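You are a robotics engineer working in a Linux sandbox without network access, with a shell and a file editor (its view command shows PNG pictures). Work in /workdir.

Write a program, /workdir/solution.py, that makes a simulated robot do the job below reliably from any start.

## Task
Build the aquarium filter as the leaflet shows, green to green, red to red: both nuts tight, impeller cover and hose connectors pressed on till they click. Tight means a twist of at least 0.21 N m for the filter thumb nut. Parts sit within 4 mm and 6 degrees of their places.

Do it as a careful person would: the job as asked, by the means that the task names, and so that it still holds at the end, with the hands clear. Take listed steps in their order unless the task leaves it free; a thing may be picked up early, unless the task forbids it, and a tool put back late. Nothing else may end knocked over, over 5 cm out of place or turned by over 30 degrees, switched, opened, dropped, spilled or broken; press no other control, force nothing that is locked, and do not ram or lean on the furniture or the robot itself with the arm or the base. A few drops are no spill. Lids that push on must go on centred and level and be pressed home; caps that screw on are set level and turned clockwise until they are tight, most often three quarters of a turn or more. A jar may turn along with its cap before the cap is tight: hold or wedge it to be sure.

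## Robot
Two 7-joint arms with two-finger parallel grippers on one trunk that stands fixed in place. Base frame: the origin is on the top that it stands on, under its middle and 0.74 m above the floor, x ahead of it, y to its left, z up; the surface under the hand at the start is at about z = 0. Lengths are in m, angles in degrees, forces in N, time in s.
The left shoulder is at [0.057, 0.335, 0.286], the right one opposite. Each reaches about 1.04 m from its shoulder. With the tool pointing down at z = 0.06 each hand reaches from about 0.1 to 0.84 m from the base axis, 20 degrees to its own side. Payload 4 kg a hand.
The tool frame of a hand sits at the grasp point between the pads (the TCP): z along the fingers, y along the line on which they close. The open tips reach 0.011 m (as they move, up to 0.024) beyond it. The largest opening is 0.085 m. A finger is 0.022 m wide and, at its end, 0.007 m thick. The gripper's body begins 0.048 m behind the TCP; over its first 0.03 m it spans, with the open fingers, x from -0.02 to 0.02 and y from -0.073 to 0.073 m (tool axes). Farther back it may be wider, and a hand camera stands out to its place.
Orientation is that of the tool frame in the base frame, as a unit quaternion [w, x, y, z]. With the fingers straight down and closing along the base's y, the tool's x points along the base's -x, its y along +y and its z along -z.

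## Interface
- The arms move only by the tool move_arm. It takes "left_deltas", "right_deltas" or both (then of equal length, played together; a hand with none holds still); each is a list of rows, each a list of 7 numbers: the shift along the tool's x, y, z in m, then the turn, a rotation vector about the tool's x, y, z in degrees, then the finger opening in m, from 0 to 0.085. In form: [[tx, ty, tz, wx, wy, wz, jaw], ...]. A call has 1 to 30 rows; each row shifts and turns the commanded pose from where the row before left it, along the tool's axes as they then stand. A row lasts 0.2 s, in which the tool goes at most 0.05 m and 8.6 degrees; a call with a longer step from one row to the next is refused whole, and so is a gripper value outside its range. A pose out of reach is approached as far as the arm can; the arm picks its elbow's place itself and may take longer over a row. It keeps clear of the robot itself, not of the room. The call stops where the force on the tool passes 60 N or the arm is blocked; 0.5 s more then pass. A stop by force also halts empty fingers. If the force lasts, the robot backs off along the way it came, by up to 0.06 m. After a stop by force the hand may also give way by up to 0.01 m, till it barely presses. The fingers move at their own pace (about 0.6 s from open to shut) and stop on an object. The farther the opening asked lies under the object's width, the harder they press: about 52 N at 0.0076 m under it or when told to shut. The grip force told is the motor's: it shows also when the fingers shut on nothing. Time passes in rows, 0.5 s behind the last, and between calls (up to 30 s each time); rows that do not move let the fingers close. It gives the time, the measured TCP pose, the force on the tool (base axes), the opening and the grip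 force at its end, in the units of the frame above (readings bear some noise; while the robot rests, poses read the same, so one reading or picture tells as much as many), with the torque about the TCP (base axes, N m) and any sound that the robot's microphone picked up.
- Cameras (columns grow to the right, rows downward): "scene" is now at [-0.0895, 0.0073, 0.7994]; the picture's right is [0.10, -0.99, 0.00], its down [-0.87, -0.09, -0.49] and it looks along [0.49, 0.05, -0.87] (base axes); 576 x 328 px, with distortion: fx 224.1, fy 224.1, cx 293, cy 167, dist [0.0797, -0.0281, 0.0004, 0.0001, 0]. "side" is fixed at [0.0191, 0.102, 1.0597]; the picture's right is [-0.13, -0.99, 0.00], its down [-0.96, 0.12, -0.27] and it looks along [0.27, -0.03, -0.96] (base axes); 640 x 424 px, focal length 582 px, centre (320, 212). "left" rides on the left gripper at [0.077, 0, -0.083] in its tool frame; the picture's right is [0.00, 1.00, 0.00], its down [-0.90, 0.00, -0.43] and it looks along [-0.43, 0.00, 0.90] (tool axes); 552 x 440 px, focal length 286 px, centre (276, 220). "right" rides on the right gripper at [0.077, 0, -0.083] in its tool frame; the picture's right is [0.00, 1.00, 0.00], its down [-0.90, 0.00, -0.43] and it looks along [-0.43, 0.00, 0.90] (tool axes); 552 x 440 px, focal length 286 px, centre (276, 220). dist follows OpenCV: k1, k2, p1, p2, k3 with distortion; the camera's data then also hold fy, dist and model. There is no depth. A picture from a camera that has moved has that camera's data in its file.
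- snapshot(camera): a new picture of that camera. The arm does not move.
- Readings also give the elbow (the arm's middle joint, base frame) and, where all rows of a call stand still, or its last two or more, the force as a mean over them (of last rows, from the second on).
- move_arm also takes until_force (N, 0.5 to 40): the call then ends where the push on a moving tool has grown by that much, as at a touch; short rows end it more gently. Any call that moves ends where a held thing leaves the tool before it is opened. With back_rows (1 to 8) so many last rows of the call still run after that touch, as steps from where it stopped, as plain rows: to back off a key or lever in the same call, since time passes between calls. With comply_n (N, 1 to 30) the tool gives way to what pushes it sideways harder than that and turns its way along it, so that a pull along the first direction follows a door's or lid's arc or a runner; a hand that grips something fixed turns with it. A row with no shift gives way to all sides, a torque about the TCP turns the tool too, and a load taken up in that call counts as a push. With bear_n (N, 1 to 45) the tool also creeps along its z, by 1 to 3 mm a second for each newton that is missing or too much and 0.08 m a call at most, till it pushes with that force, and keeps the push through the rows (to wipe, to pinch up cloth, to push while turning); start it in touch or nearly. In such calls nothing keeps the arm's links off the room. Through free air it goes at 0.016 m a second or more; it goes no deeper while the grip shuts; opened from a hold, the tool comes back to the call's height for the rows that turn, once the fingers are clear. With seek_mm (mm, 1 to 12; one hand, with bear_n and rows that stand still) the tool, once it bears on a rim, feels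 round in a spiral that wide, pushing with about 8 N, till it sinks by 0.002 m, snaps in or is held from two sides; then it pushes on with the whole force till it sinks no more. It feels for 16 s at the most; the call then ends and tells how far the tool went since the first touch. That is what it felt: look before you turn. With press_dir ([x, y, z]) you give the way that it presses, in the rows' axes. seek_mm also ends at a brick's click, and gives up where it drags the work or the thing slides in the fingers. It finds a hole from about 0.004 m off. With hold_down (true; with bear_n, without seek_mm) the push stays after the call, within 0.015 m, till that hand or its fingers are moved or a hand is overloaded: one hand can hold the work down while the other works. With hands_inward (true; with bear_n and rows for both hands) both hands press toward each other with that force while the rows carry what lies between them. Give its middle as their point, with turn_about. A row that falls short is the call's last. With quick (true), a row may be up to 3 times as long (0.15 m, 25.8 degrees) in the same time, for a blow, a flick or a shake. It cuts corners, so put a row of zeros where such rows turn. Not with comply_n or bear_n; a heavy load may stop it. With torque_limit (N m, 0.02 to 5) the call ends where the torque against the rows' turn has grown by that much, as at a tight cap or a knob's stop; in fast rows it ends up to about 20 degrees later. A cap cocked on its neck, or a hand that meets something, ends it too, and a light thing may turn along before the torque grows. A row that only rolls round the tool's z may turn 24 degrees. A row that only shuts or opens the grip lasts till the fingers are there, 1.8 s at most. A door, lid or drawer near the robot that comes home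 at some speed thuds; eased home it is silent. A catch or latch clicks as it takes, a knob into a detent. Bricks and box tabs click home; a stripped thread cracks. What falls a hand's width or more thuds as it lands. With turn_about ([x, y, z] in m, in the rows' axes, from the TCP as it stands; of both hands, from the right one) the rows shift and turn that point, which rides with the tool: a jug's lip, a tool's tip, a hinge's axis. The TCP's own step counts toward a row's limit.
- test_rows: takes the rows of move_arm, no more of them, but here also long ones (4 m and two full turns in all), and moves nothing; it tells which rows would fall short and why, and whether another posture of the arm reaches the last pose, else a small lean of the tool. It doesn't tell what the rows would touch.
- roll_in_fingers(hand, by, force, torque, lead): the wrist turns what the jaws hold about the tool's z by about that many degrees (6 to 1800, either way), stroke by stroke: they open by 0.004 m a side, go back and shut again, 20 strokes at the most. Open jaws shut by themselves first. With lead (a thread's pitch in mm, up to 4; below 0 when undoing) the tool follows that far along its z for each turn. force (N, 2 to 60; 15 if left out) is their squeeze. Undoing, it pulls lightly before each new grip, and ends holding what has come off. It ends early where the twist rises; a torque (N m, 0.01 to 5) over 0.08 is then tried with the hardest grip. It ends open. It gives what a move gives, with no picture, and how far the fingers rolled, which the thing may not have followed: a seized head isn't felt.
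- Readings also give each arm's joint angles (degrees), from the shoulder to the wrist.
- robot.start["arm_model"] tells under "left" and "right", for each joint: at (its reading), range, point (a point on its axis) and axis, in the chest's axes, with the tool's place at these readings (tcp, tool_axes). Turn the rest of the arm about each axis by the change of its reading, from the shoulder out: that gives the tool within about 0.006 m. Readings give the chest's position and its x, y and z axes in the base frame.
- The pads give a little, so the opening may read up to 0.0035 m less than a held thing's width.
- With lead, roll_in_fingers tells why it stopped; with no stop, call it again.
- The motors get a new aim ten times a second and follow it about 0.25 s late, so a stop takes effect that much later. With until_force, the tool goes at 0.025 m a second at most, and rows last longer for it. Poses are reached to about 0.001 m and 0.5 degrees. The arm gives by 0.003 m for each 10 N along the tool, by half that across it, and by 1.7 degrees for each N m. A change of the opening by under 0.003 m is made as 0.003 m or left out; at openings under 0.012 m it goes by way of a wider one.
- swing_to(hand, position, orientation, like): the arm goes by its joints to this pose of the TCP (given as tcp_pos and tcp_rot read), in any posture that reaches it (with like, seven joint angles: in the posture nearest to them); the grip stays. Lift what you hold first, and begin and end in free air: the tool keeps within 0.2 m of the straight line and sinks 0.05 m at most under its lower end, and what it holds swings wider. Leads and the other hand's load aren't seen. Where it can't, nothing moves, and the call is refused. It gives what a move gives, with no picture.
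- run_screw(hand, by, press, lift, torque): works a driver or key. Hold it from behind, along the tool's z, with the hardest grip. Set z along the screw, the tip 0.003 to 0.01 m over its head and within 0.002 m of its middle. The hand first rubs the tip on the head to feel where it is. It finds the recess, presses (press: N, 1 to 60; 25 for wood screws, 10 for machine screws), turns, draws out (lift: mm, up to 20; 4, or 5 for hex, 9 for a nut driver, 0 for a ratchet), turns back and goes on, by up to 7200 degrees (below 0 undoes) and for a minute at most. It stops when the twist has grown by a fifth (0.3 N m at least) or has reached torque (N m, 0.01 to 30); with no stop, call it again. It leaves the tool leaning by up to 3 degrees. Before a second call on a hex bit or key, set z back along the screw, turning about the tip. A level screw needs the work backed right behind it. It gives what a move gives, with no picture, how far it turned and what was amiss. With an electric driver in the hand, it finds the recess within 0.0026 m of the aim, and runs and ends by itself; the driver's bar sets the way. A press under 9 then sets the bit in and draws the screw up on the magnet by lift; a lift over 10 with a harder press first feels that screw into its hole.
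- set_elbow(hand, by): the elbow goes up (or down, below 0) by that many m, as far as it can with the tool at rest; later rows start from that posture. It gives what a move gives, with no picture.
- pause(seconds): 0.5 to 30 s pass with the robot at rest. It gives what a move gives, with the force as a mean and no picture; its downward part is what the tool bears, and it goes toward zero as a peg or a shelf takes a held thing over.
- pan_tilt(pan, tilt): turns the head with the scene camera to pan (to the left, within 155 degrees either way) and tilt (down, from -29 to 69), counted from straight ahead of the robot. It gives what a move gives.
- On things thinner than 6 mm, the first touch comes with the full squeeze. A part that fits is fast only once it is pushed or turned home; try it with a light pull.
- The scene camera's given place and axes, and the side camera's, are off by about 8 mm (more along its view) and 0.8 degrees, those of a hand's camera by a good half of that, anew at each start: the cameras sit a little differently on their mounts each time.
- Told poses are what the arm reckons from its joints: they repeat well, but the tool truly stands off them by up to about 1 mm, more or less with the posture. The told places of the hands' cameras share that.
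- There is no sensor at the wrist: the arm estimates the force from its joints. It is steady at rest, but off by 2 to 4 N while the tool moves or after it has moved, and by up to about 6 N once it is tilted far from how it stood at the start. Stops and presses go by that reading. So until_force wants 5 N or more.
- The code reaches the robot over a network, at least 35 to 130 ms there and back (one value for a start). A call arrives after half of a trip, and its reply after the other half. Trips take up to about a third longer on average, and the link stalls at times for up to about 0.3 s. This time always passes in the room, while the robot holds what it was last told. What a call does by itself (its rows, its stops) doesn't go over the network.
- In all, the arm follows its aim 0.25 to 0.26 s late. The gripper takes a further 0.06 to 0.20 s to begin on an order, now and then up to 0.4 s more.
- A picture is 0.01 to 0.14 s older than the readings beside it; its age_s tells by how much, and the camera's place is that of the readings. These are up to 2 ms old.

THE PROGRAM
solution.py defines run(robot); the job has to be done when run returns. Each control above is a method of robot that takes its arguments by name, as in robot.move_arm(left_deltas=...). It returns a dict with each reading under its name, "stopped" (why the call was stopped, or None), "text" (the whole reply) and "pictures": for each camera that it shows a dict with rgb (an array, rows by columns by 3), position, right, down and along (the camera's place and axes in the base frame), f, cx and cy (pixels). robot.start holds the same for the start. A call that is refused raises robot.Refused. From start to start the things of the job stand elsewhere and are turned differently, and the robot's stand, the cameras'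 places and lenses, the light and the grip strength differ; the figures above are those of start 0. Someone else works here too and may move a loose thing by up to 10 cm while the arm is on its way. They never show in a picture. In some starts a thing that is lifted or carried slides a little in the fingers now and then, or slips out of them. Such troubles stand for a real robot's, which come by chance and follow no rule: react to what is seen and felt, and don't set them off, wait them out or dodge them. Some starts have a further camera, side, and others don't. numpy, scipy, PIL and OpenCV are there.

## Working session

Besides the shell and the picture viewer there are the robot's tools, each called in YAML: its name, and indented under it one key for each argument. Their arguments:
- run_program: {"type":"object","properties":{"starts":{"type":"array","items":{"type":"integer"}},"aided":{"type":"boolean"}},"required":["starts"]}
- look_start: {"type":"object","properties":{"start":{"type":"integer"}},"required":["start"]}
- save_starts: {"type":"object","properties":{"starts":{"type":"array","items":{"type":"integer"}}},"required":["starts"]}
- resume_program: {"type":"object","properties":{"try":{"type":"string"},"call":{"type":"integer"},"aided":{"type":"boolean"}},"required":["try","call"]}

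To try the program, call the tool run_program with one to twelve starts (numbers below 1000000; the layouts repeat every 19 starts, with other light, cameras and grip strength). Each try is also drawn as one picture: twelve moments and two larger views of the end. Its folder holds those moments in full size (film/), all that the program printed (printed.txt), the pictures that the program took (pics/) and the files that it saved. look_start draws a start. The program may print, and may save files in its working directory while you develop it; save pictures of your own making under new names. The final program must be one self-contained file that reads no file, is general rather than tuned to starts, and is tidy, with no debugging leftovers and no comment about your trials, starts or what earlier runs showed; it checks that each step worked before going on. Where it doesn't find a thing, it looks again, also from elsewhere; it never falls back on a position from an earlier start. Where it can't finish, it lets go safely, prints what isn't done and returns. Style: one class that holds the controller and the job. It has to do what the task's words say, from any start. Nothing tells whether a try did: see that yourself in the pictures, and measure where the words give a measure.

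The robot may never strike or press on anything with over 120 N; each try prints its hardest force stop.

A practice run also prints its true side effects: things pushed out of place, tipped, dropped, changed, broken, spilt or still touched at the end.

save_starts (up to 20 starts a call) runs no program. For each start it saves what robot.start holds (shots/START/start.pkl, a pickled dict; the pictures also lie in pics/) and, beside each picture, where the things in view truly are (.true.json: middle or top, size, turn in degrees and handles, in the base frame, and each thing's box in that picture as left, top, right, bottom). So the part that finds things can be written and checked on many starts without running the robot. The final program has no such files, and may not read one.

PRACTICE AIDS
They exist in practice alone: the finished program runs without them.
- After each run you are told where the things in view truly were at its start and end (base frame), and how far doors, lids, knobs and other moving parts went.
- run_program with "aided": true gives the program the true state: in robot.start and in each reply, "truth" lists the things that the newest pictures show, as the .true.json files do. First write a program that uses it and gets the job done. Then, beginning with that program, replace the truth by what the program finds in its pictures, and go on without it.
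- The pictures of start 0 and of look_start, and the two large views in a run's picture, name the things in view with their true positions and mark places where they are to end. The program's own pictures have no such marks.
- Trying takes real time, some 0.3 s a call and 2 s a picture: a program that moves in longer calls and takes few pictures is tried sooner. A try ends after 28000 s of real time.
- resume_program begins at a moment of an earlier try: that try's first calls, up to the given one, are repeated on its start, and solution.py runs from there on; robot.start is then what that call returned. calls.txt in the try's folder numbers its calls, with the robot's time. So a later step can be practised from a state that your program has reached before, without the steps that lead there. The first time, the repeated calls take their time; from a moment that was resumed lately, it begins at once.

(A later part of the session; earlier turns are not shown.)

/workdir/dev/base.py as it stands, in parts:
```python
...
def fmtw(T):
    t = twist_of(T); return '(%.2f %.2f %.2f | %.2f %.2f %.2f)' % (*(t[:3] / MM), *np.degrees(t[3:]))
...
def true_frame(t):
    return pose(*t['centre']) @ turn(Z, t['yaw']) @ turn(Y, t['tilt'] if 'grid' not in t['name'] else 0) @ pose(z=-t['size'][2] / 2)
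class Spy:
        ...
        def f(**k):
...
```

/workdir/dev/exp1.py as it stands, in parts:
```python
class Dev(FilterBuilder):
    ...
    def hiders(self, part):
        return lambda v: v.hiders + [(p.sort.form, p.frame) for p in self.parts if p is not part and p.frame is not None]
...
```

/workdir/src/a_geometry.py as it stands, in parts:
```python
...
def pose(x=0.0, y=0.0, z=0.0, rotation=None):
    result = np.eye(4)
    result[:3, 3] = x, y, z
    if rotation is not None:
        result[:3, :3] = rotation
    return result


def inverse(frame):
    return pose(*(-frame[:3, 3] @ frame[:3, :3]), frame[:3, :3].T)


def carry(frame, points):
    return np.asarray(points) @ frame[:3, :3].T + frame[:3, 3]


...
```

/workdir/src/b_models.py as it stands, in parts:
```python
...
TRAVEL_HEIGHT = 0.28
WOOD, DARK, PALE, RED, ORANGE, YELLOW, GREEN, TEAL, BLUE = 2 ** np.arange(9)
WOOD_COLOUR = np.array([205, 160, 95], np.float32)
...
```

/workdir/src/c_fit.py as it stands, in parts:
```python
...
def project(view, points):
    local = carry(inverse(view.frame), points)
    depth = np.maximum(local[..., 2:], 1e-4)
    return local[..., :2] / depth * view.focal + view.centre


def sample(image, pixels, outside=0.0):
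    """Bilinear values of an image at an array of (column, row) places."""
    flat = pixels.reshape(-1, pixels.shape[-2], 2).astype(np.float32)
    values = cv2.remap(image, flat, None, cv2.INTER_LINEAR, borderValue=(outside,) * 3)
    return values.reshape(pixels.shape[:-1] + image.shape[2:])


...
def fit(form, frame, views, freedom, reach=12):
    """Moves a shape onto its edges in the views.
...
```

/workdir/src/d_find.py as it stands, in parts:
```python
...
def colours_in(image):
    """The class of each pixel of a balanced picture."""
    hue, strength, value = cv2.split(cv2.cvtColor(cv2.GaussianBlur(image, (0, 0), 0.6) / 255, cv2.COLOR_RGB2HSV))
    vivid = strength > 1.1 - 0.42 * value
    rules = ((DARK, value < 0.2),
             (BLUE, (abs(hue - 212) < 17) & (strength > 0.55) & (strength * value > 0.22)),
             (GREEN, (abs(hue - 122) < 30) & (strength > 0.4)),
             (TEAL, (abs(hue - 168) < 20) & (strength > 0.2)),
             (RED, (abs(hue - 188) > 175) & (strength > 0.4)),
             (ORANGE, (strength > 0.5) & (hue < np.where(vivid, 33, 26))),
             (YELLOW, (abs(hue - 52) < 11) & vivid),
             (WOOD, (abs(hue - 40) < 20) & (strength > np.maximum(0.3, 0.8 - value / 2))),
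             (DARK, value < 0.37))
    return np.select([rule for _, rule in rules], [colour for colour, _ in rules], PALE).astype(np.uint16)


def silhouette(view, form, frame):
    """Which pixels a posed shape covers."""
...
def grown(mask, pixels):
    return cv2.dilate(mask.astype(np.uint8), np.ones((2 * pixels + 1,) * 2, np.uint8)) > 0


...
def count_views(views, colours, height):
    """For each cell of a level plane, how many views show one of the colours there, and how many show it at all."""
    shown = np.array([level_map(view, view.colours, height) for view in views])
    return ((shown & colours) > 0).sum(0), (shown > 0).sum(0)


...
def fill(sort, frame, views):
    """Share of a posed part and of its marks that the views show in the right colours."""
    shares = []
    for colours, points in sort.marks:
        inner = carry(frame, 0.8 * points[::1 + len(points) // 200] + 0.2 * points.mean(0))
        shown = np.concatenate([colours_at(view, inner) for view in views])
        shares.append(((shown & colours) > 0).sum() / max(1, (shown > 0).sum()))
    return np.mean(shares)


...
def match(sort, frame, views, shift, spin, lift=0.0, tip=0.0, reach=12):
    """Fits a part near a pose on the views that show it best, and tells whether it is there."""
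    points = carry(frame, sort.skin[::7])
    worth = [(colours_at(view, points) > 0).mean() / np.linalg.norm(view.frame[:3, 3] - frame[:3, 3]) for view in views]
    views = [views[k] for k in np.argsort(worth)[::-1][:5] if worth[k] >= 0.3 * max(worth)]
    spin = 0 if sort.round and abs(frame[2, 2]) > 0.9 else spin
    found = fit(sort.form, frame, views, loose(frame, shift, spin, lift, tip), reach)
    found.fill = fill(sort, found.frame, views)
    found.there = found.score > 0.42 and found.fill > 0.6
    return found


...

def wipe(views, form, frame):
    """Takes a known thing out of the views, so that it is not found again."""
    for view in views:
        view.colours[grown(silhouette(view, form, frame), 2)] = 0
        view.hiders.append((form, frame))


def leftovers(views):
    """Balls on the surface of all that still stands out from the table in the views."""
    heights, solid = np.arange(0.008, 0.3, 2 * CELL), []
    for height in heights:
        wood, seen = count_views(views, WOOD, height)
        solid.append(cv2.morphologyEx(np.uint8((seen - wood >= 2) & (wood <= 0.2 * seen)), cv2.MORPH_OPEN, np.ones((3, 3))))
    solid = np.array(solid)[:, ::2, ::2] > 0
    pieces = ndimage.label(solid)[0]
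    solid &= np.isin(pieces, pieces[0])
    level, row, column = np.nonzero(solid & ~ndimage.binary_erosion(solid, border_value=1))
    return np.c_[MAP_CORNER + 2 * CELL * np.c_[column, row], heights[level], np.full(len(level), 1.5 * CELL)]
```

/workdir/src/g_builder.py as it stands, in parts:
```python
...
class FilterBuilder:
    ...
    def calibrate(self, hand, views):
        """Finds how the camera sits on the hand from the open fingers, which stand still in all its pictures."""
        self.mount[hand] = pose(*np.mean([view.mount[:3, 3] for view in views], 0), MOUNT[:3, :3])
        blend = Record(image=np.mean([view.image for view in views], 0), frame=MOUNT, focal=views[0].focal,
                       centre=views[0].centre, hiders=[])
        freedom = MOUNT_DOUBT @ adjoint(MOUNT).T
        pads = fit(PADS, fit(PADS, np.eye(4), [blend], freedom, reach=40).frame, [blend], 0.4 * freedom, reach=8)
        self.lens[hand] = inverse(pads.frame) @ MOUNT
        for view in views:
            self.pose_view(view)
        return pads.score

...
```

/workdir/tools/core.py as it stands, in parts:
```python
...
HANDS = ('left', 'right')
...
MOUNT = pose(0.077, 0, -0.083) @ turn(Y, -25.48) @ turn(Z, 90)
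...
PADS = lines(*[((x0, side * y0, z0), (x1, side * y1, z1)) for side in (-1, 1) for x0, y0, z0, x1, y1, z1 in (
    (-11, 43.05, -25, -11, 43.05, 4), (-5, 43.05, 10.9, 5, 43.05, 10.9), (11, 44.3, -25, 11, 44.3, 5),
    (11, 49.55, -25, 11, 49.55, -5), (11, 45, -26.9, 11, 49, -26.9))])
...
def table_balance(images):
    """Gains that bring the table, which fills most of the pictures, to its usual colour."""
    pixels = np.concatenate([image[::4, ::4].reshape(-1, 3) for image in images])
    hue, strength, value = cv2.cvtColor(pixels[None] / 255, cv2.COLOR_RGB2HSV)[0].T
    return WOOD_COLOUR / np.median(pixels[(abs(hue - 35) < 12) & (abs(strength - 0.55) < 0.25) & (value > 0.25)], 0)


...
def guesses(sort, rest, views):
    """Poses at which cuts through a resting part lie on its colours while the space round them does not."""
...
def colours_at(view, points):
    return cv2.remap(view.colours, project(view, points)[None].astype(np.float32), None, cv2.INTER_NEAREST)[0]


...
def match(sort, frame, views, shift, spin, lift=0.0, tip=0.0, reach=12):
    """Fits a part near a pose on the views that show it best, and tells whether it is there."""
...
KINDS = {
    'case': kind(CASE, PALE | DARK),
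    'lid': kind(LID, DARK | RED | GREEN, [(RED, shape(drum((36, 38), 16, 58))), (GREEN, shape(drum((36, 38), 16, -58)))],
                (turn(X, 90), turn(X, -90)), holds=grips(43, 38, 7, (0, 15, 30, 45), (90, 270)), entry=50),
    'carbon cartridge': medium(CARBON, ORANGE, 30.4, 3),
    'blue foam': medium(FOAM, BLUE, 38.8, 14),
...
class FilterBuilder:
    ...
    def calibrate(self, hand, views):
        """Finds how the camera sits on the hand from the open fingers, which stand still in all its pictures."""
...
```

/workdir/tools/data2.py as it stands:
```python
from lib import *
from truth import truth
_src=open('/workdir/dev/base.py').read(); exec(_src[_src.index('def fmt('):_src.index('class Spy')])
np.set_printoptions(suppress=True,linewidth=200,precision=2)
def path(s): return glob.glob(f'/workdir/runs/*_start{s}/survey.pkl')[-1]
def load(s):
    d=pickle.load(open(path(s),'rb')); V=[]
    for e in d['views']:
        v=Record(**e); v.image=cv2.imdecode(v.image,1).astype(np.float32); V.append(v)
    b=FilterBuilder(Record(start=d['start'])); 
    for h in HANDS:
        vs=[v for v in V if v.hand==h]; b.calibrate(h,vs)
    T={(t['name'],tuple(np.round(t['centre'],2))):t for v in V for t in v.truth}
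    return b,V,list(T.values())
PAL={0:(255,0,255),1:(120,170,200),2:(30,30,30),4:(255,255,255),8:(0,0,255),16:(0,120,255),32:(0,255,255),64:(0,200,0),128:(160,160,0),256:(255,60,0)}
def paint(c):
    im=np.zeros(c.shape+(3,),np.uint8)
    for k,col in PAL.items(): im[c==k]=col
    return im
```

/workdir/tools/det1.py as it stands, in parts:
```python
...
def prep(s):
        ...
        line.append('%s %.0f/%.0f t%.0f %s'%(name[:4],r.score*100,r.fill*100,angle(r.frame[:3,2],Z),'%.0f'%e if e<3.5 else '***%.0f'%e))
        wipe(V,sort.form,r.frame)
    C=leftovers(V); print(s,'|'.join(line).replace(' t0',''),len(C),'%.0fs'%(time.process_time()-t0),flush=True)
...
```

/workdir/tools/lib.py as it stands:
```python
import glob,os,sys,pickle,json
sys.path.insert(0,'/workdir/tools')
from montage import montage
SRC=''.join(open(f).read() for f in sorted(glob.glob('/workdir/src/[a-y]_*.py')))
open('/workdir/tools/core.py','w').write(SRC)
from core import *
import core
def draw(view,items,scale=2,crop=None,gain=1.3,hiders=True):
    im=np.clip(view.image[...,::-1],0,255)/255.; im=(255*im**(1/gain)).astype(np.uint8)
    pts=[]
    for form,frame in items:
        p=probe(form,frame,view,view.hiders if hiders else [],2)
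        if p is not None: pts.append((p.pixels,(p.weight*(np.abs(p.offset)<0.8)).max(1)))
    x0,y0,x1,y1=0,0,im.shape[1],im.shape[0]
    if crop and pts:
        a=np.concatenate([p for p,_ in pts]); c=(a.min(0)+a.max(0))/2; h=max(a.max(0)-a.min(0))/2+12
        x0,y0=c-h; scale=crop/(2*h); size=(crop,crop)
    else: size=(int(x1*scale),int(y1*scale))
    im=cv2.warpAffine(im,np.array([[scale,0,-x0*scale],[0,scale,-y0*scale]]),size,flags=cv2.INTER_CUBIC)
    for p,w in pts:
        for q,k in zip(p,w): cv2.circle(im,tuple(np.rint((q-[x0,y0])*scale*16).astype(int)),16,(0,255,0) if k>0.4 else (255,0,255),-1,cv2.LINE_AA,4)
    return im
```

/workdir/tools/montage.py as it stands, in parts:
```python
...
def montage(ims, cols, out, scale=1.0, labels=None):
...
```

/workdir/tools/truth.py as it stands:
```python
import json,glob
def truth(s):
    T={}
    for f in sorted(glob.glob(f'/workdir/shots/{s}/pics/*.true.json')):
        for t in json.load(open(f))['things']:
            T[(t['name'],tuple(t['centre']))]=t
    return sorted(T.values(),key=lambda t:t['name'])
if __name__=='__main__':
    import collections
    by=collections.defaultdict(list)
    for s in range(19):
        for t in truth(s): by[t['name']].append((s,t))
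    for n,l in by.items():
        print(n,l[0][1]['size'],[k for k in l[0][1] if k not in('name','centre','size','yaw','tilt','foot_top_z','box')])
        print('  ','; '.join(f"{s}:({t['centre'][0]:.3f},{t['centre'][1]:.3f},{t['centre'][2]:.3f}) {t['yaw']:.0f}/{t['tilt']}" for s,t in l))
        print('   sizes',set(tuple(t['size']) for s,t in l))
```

View /workdir/view/a.png

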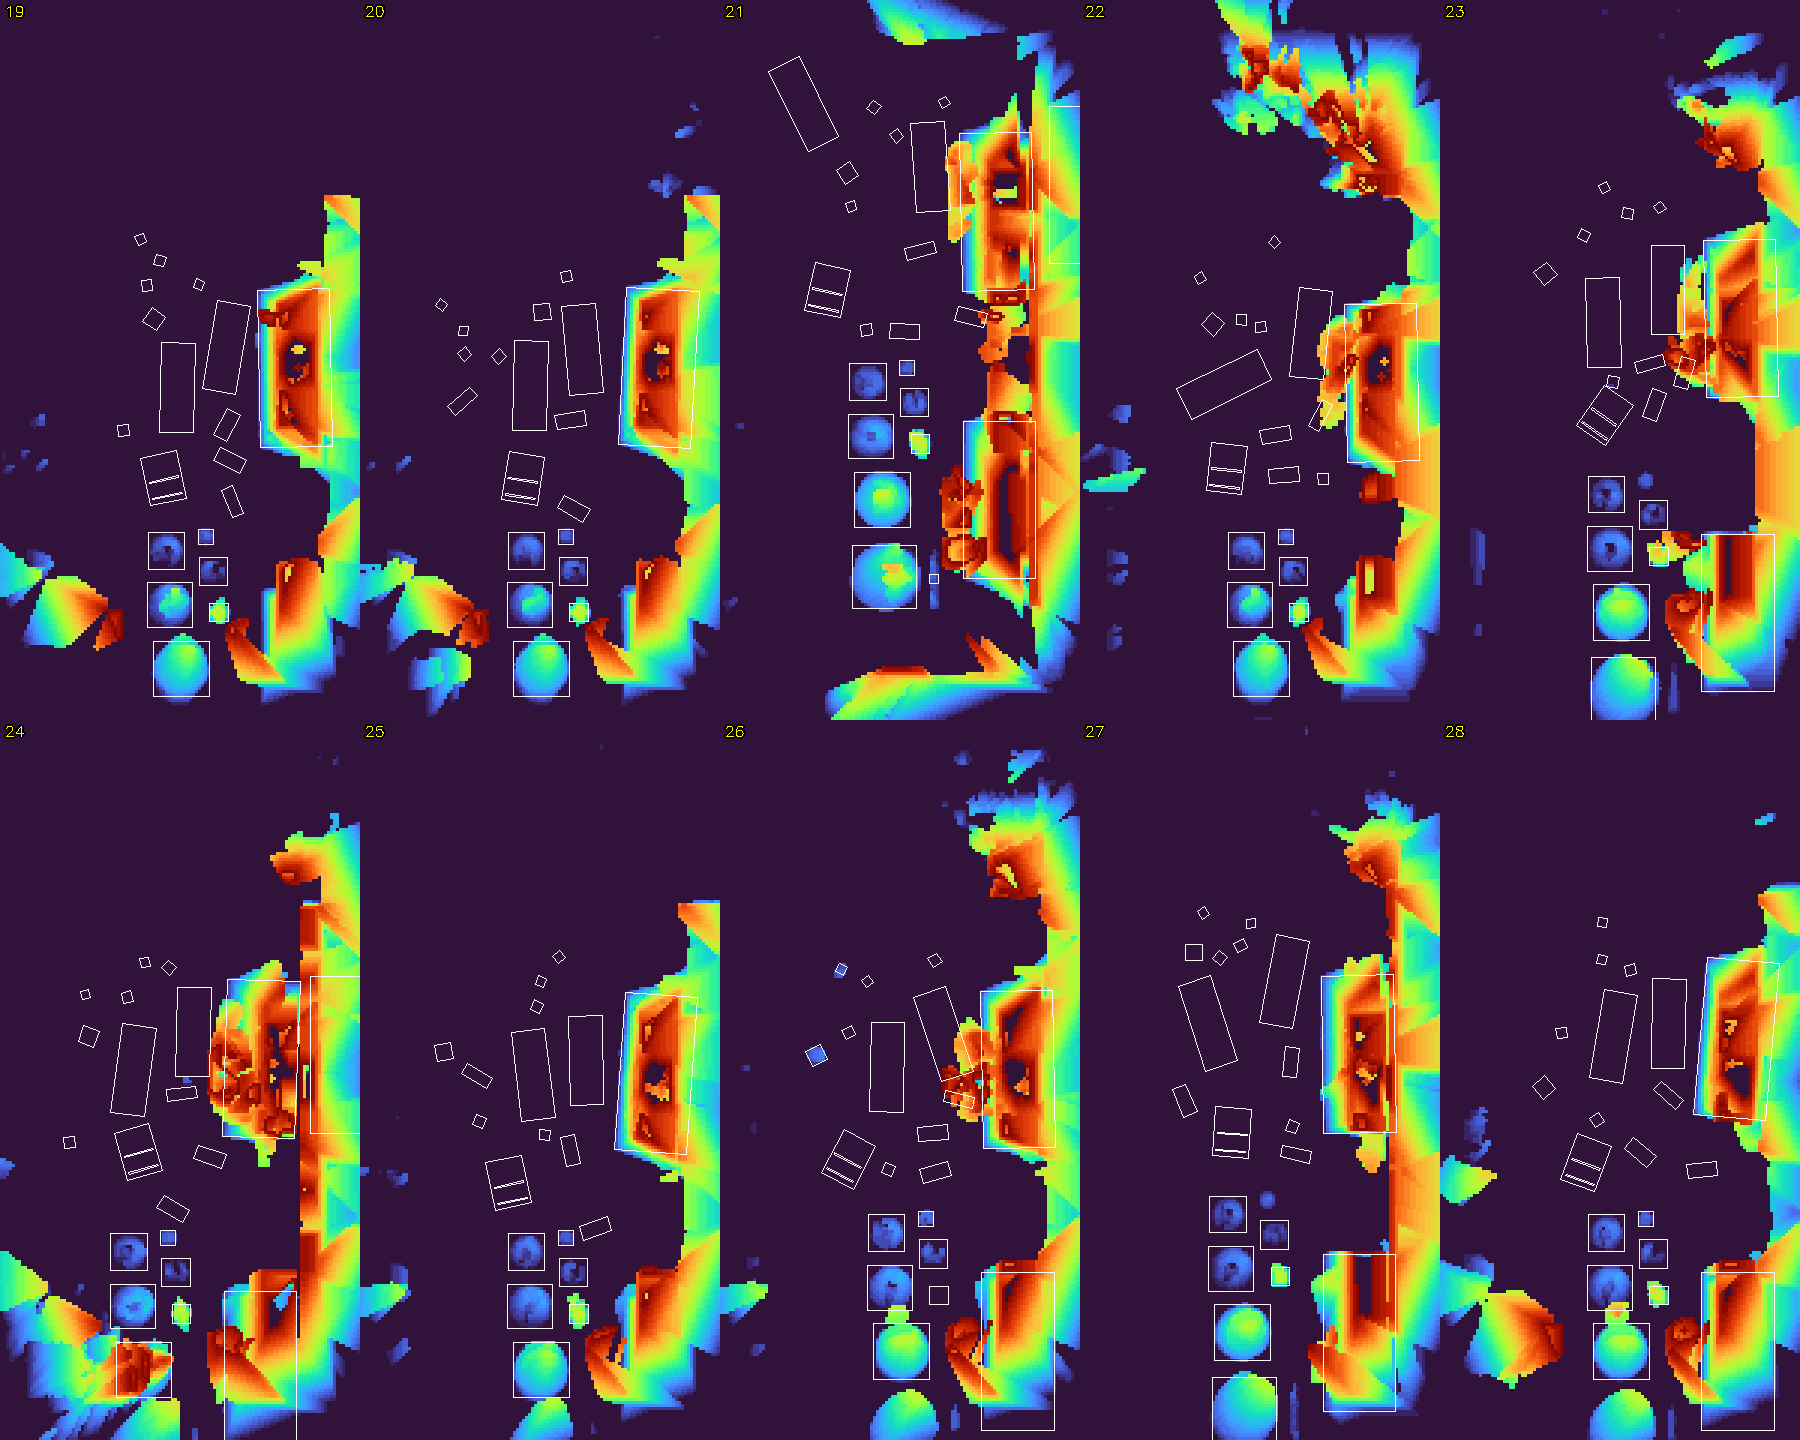

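```bash
cd /workdir/tools && cat > /tmp/m.py <<'E'
import sys; sys.path.insert(0,'/workdir/tools')
from det1 import *
ims=[]
for s in (20,23,24,26):
    b,V,T=prep(s); t=[t for t in T if t['name']=='filter impeller'][0]; f=true_frame(t)
    r=match(KINDS['impeller'],f,V,0.002,12,reach=8); print(s,r.score,r.fill,[round(g,2) for k in KINDS['impeller'].rests for g,_ in guesses(KINDS['impeller'],k,V)])
    vs=sorted([v for v in V if colours_at(v,f[:3,3][None])[0]>0],key=lambda v:np.linalg.norm(v.frame[:3,3]-f[:3,3]))[:4]
    for v in vs:
        g=table_balance([w.image for w in V if w.hand==v.hand]); x,y=project(v,np.array([t['centre']]))[0].astype(int); sl=np.s_[max(0,y-25):y+25,max(0,x-25):x+25]
        ims+=[cv2.resize(a[sl],(200,200),interpolation=cv2.INTER_NEAREST) for a in (np.clip(v.image*g,0,255)[...,::-1].astype(np.uint8),paint(v.colours))]
    if s==26:
        for h in HANDS: print(h,fmtw(inverse(MOUNT)@b.lens[h]),b.calibrate(h,[v for v in V if v.hand==h]),table_balance([w.image for w in V if w.hand==h]))
        big=[np.vstack([np.clip(V[i].image*table_balance([w.image for w in V if w.hand==V[i].hand]),0,255)[...,::-1].astype(np.uint8),paint(V[i].colours)]) for i in (5,11,14)]
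montage(ims,8,'/tmp/a.png'); montage(big,3,'/tmp/b.png',1600/1656); A=cv2.imread('/tmp/a.png');B=cv2.imread('/tmp/b.png'); cv2.imwrite('/workdir/view/a.png',np.vstack([A[:,:1599],B[:,:1599]]))
E
OMP_NUM_THREADS=1 python3 /tmp/m.py
```

```text
20 0.684564576193567 0.32602979842243646 [np.float32(0.27), np.float32(0.27), np.float32(0.26), np.float32(0.26), np.float32(0.26), np.float32(0.26), np.float32(0.28), np.float32(0.28), np.float32(0.28), np.float32(0.28), np.float32(0.27), np.float32(0.27), np.float32(0.27), np.float32(0.27), np.float32(0.26), np.float32(0.26), np.float32(0.26), np.float32(0.26), np.float32(0.29), np.float32(0.27), np.float32(0.27), np.float32(0.26), np.float32(0.26), np.float32(0.25)]
23 0.4104125278597204 0.15153812445223488 [np.float32(0.27), np.float32(0.27), np.float32(0.26), np.float32(0.25), np.float32(0.25), np.float32(0.25), np.float32(0.27), np.float32(0.27), np.float32(0.27), np.float32(0.27), np.float32(0.26), np.float32(0.26), np.float32(0.25), np.float32(0.25), np.float32(0.25), np.float32(0.25), np.float32(0.25), np.float32(0.25), np.float32(0.27), np.float32(0.27), np.float32(0.27), np.float32(0.26), np.float32(0.25), np.float32(0.23)]
24 0.7430913089594414 0.18357850070721357 [np.float32(0.26), np.float32(0.24), np.float32(0.24), np.float32(0.24), np.float32(0.23), np.float32(0.23), np.float32(0.29), np.float32(0.29), np.float32(0.27), np.float32(0.27), np.float32(0.27), np.float32(0.27), np.float32(0.26), np.float32(0.26), np.float32(0.26), np.float32(0.26), np.float32(0.25), np.float32(0.25), np.float32(0.29), np.float32(0.28), np.float32(0.28), np.float32(0.26), np.float32(0.24), np.float32(0.24)]
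26 0.6064319066425519 0.313794916739702 [np.float32(0.27), np.float32(0.26), np.float32(0.25), np.float32(0.25), np.float32(0.25), np.float32(0.25), np.float32(0.26), np.float32(0.26), np.float32(0.25), np.float32(0.25), np.float32(0.24), np.float32(0.24), np.float32(0.24), np.float32(0.24), np.float32(0.23), np.float32(0.23), np.float32(0.22), np.float32(0.22), np.float32(0.27), np.float32(0.26), np.float32(0.23), np.float32(0.23), np.float32(0.22), np.float32(0.22)]
left (-0.67 0.83 -0.62 | 0.08 0.35 0.35) 0.7036501338398957 [0.98 0.96 0.9 ]
right (3.87 -5.12 -4.92 | 0.07 -0.11 -0.01) 0.9311226563882254 [1.14 1.07 0.99]
```

View /workdir/view/a.png

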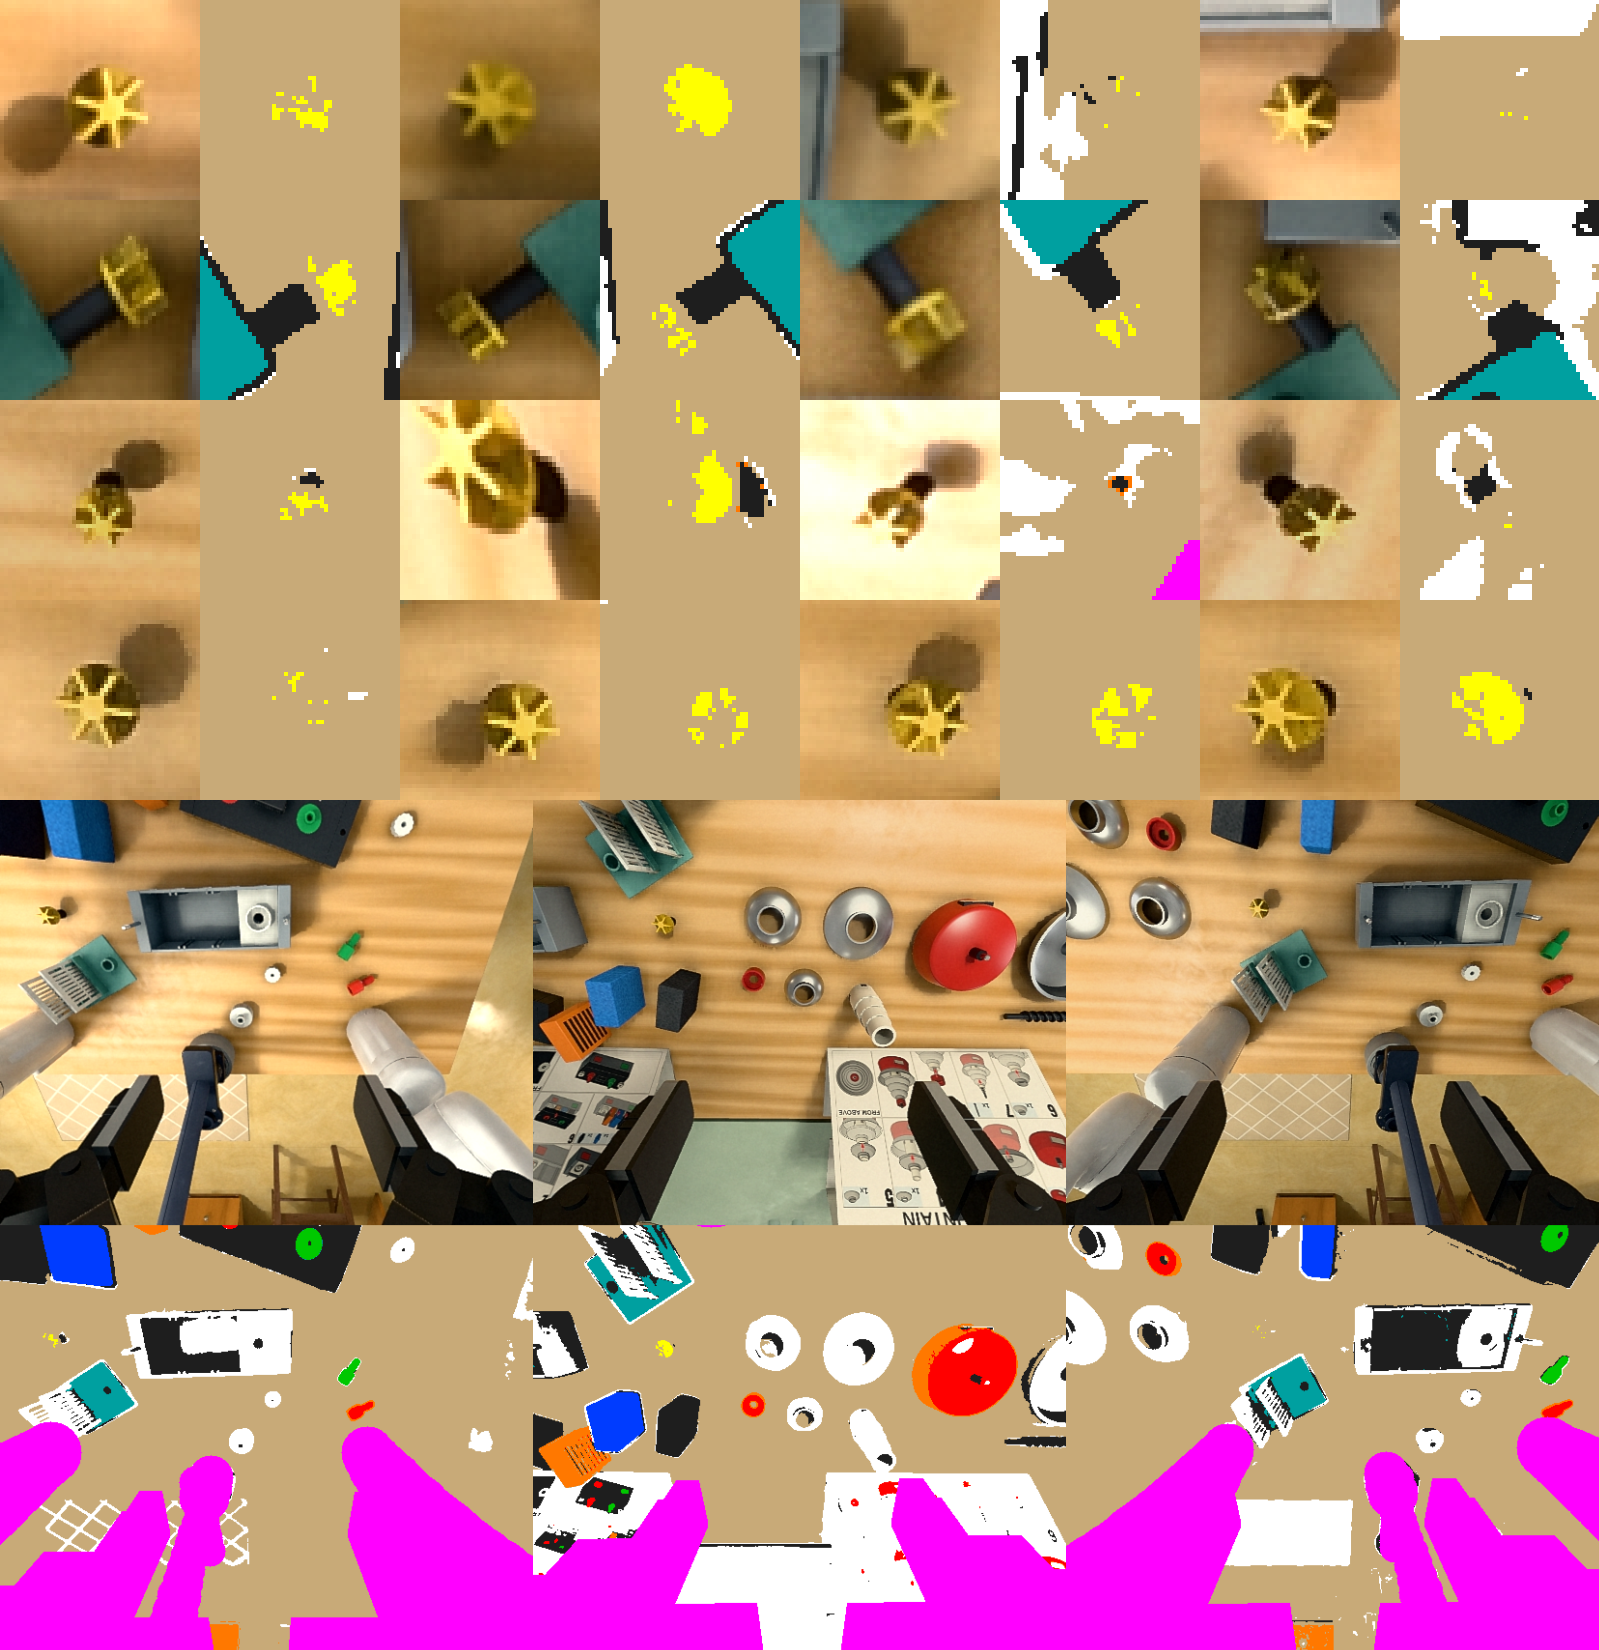

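```bash
cd /workdir/tools && cat > /tmp/m.py <<'E'
import sys; sys.path.insert(0,'/workdir/tools')
from data2 import *
ims=[]
for s in range(19,29):
    b,V,T=load(s); t=[t for t in T if t['name']=='filter impeller'][0]; f=true_frame(t); out=[]
    for h in HANDS:
        vs=[v for v in V if v.hand==h]; sc=b.calibrate(h,vs); g=table_balance([v.image for v in vs])
        blend = Record(image=np.mean([view.image for view in vs], 0), frame=MOUNT, focal=vs[0].focal, centre=vs[0].centre, hiders=[])
        out.append('%.2f %s'%(sc,fmtw(inverse(MOUNT)@b.lens[h])))
        if sc<0.85: ims.append(draw(blend,[(PADS,MOUNT@inverse(b.lens[h]))],1.6,gain=1.8)[300:650])
        for v in vs:
            px=project(v,carry(f,KINDS['impeller'].marks[1][1]*[0.7,0.7,1]))
            if px.min()>5 and px[:,0].max()<545 and px[:,1].max()<250:
                hsv=cv2.cvtColor(cv2.GaussianBlur(v.image*g,(0,0),0.6)/255,cv2.COLOR_RGB2HSV); c=sample(hsv,px[None])[0]; w=hsv[(abs(hsv[...,0]-38)<16)&(hsv[...,1]>0.35)&(hsv[...,2]>0.3)]
                out.append('%.0f/%.0f/%.0f>%.0f,%.0f'%(*np.percentile(w[:,0],(25,50,90)),np.percentile(c[:,0],25),100*np.percentile(c[:,1],25)))
    print(s,*out)
montage(ims,2,'/workdir/view/a.png')
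E
OMP_NUM_THREADS=1 python3 /tmp/m.py
```

```text
19 0.93 (0.20 2.64 -3.30 | -0.00 -0.16 -0.24) 33/34/36>45,84 34/35/37>42,82 34/35/37>42,80 34/35/40>44,84 33/34/40>44,86 0.94 (-1.79 0.20 0.81 | -0.09 0.23 0.09) 32/33/39>41,78 32/33/38>41,81
20 0.97 (0.92 3.65 2.86 | 0.23 0.02 0.07) 36/36/38>46,83 35/36/38>44,68 36/37/43>45,83 36/37/43>45,90 0.93 (-1.31 -0.98 2.34 | 0.15 0.07 0.10) 32/32/40>40,68 32/33/39>41,77 32/33/39>39,60 32/38/40>37,46
21 0.96 (0.29 -5.14 4.40 | 0.13 0.05 0.11) 35/35/36>45,71 35/36/37>44,65 35/36/42>44,69 0.90 (2.06 0.16 -2.91 | -0.26 -0.05 -0.06) 35/36/45>42,64 35/35/36>44,65 35/35/37>45,65 35/35/42>44,60 35/36/41>41,51
22 0.91 (-0.77 3.61 5.74 | -0.14 0.14 -0.43) 35/35/36>45,75 35/36/42>41,53 35/35/41>44,65 0.94 (1.00 -1.41 -8.62 | 0.21 0.08 0.20) 35/36/43>41,52
23 0.91 (-3.90 2.96 12.04 | -0.04 0.12 -0.21) 34/35/37>36,65 34/35/36>36,65 34/35/38>37,62 35/35/40>36,66 34/35/40>37,70 0.96 (-1.32 2.79 -1.44 | -0.04 -0.15 -0.42) 34/35/37>35,59 34/35/39>36,64 34/35/40>34,55
24 0.92 (-1.98 1.26 -5.08 | -0.02 -0.29 -0.35) 34/35/39>41,50 0.93 (-3.96 -0.08 1.07 | 0.09 -0.15 -0.25)
25 0.96 (-1.73 3.08 3.74 | -0.01 0.20 0.64) 34/35/36>45,87 34/35/36>44,82 34/34/36>42,58 34/35/41>44,81 34/35/41>44,87 0.93 (-2.71 0.65 -3.96 | -0.17 -0.10 -0.27) 33/34/40>41,60 33/34/39>42,70 33/34/39>38,53
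26 0.70 (-0.67 0.83 -0.62 | 0.08 0.35 0.35) 34/34/35>44,77 34/35/36>43,70 34/35/41>42,60 34/35/41>42,73 0.93 (3.87 -5.12 -4.92 | 0.07 -0.11 -0.01) 34/34/42>41,65 34/34/40>41,57
27 0.92 (-1.39 -1.84 9.11 | -0.19 -0.27 -0.09) 33/34/36>44,83 34/35/37>44,81 33/34/38>43,75 33/35/40>45,80 33/34/40>43,76 33/34/40>41,82 33/34/40>44,82 0.96 (-0.61 4.43 1.82 | 0.04 -0.55 -0.32) 35/36/43>44,87 35/35/40>45,82 34/35/40>44,83 34/35/40>41,58
28 0.95 (-1.44 3.58 -5.06 | 0.19 -0.17 0.38) 34/35/36>45,85 35/35/37>45,82 34/35/37>43,71 34/35/42>44,86 34/35/41>45,88 0.95 (3.53 1.80 -2.56 | -0.11 0.18 -0.19) 33/33/41>41,79 33/33/39>43,79 33/34/39>41,72
```

View /workdir/view/a.png

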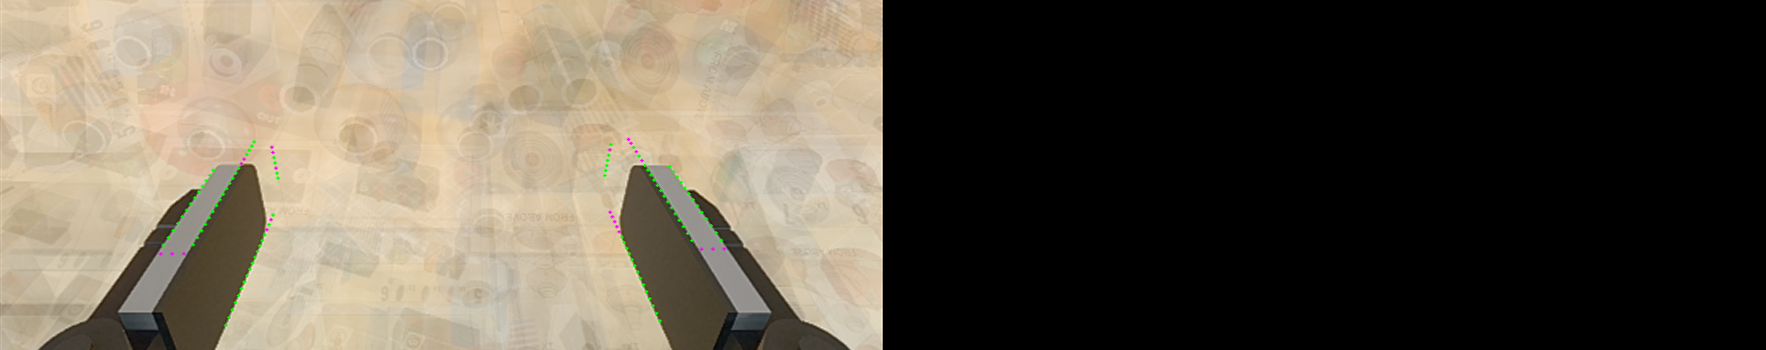

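```bash
cd /workdir && python3 - <<'E'
s=open('src/g_builder.py').read()
s=s.replace('''        pads = fit(PADS, fit(PADS, np.eye(4), [blend], freedom, reach=40).frame, [blend], 0.4 * freedom, reach=8)
''','''        rough = [fit(PADS, pose(*MOUNT[:3, 2] * along), [blend], freedom, 40) for along in np.arange(-0.021, 0.022, 0.007)]
        pads = max((fit(PADS, found.frame, [blend], 0.4 * freedom, 8) for found in rough), key=lambda found: found.score)
''')
open('src/g_builder.py','w').write(s)
s=open('src/d_find.py').read()
s=s.replace('''    vivid = strength > 1.1 - 0.42 * value
''','''    table = np.quantile(np.r_[hue[(abs(hue - 36) < 12) & (strength > 0.35) & (value > 0.3)], [35] * 500], 0.3)
    vivid = strength + 0.42 * value
''').replace("np.where(vivid, 33, 26)","np.where(vivid > 1.1, 33, 26)").replace("(YELLOW, (abs(hue - 52) < 11) & vivid)","(YELLOW, (hue > table + 5) & (hue < 65) & (vivid > 0.93))")
s=s.replace('''def wipe(views, form, frame):
    """Takes a known thing out of the views, so that it is not found again."""
    for view in views:
        view.colours[grown(silhouette(view, form, frame), 2)] = 0
        view.hiders.append((form, frame))
''','''def wipe(views, sort, frame):
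    """Marks a part as known in the views, so that it is not found again."""
    for view in views:
        view.colours[grown(silhouette(view, sort.form, frame), 2) & (view.colours > 0)] = KNOWN
        view.hiders.append((sort.form, frame))
''')
s=s.replace('''    return ((shown & colours) > 0).sum(0), (shown > 0).sum(0)''','''    return ((shown & colours) > 0).sum(0), (shown > KNOWN).sum(0)''')
s=s.replace("max(1, (shown > 0).sum())","max(1, (shown > KNOWN).sum())").replace("(colours_at(view, points) > 0).mean()","(colours_at(view, points) > KNOWN).mean()")
s=s.replace('''        wood, seen = count_views(views, WOOD, height)
        solid.append(cv2.morphologyEx(np.uint8((seen - wood >= 2) & (wood <= 0.2 * seen)), cv2.MORPH_OPEN, np.ones((3, 3))))
''','''        wood, seen = count_views(views, WOOD | YELLOW, height)
        free = wood + (height > 0.1) * count_views(views, KNOWN, height)[0]
        filled = (seen - wood >= 2) & (free <= 0.25 * (seen - wood))
        solid.append(cv2.morphologyEx(np.uint8(filled), cv2.MORPH_OPEN, np.ones((3, 3))))
''').replace("found.fill > 0.6","found.fill > 0.5")
open('src/d_find.py','w').write(s)
s=open('src/b_models.py').read()
s=s.replace("WOOD, DARK, PALE, RED, ORANGE, YELLOW, GREEN, TEAL, BLUE = 2 ** np.arange(9)","KNOWN, WOOD, DARK, PALE, RED, ORANGE, YELLOW, GREEN, TEAL, BLUE = 2 ** np.arange(10)")
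open('src/b_models.py','w').write(s)
s=open('tools/data2.py').read()
s=s.replace("im[c==k]=col","im[c==2*k]=col"); open('tools/data2.py','w').write(s)
E
sed -i 's/wipe(V,sort.form,r.frame)/wipe(V,sort,r.frame)/' tools/det1.py
cd tools && (OMP_NUM_THREADS=1 python3 det1.py 19 20 21 22 23 & sleep 2; OMP_NUM_THREADS=1 python3 det1.py 24 25 26 27 28; wait) && python3 -c "
from lib import *
montage(pickle.load(open('/tmp/ims19.pkl','rb'))+pickle.load(open('/tmp/ims24.pkl','rb')),10,'/workdir/view/a.png',0.55,list(range(19,29)))"
```

```text
19 case 72/99 1|lid 71/99 1|carb 70/100 1|blue 66/100 1|blac 71/100 1|stan 63/83 1|grid 69/97 2|grid 61/100 2|cove 75/93 1|nut 76/99 1|nut 76/99 1|impe 66/99 1|red  64/94 t101 1|gree 64/97 t101 1 16454 29s
24 case 67/100 1|lid 75/96 0|carb 71/93 0|blue 69/100 1|blac 70/100 1|stan 60/78 1|grid 79/94 2|grid 75/100 2|cove 72/94 1|nut 76/98 1|nut 76/99 1|impe 73/66 1|red  66/91 t101 1|gree 70/94 t101 1 34114 29s
20 case 73/99 1|lid 65/98 1|carb 69/90 1|blue 78/95 2|blac 73/100 1|stan 52/86 1|grid 71/95 1|grid 65/98 1|cove 72/93 2|nut 69/99 1|nut 68/97 2|impe 67/96 2|red  64/93 t101 2|gree 61/96 t101 1 17001 29s
25 case 68/100 1|lid 67/99 0|carb 66/100 1|blue 72/100 1|blac 66/100 1|stan 49/90 0|grid 71/98 2|grid 67/100 1|cove 70/95 1|nut 79/99 1|nut 68/99 1|impe 70/90 1|red  71/93 t101 1|gree 68/97 t101 1 15382 29s
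21 case 77/94 0|lid 74/98 1|carb 65/98 1|blue 81/100 1|blac 78/99 1|stan 60/87 2|grid 68/100 3|grid 65/100 3|cove 65/89 1|nut 76/94 1|nut 78/91 1|impe 73/99 1|red  71/97 t101 2|gree 63/97 t101 1 34316 28s
26 case 76/100 1|lid 74/99 1|carb 69/97 1|blue 75/97 1|blac 72/100 1|stan 64/93 1|grid 67/99 2|grid 68/99 2|cove 78/89 1|nut 78/97 2|nut 74/96 1|impe 73/86 2|red  67/92 t101 1|gree 61/98 t101 2 21561 28s
22 case 71/99 1|lid 67/98 1|carb 77/95 1|blue 81/99 1|blac 79/100 1|stan 65/85 1|grid 76/98 2|grid 67/100 2|cove 76/92 1|nut 73/95 1|nut 74/92 1|impe 77/83 2|red  61/92 t101 1|gree 58/93 t101 2 29391 29s
27 case 67/100 1|lid 67/89 1|carb 74/100 1|blue 65/100 1|blac 73/100 1|stan 56/93 1|grid 75/100 2|grid 71/95 1|cove 69/95 1|nut 70/99 1|nut 67/100 1|impe 69/98 2|red  59/89 t101 1|gree 54/99 t101 1 26064 28s
23 case 63/100 1|lid 58/88 1|carb 67/98 1|blue 61/99 1|blac 61/100 1|stan 56/95 1|grid 74/99 2|grid 56/100 1|cove 61/97 1|nut 70/100 2|nut 62/99 1|impe 62/89 t76 1|red  53/94 t101 1|gree 46/95 t101 1 20522 28s
28 case 70/100 2|lid 69/86 1|carb 59/100 2|blue 59/100 3|blac 50/100 1|stan 45/89 2|grid 64/96 3|grid 66/89 ***4|cove 73/96 2|nut 80/99 1|nut 69/99 2|impe 62/96 2|red  73/95 t101 1|gree 65/98 t101 1 19694 29s
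```

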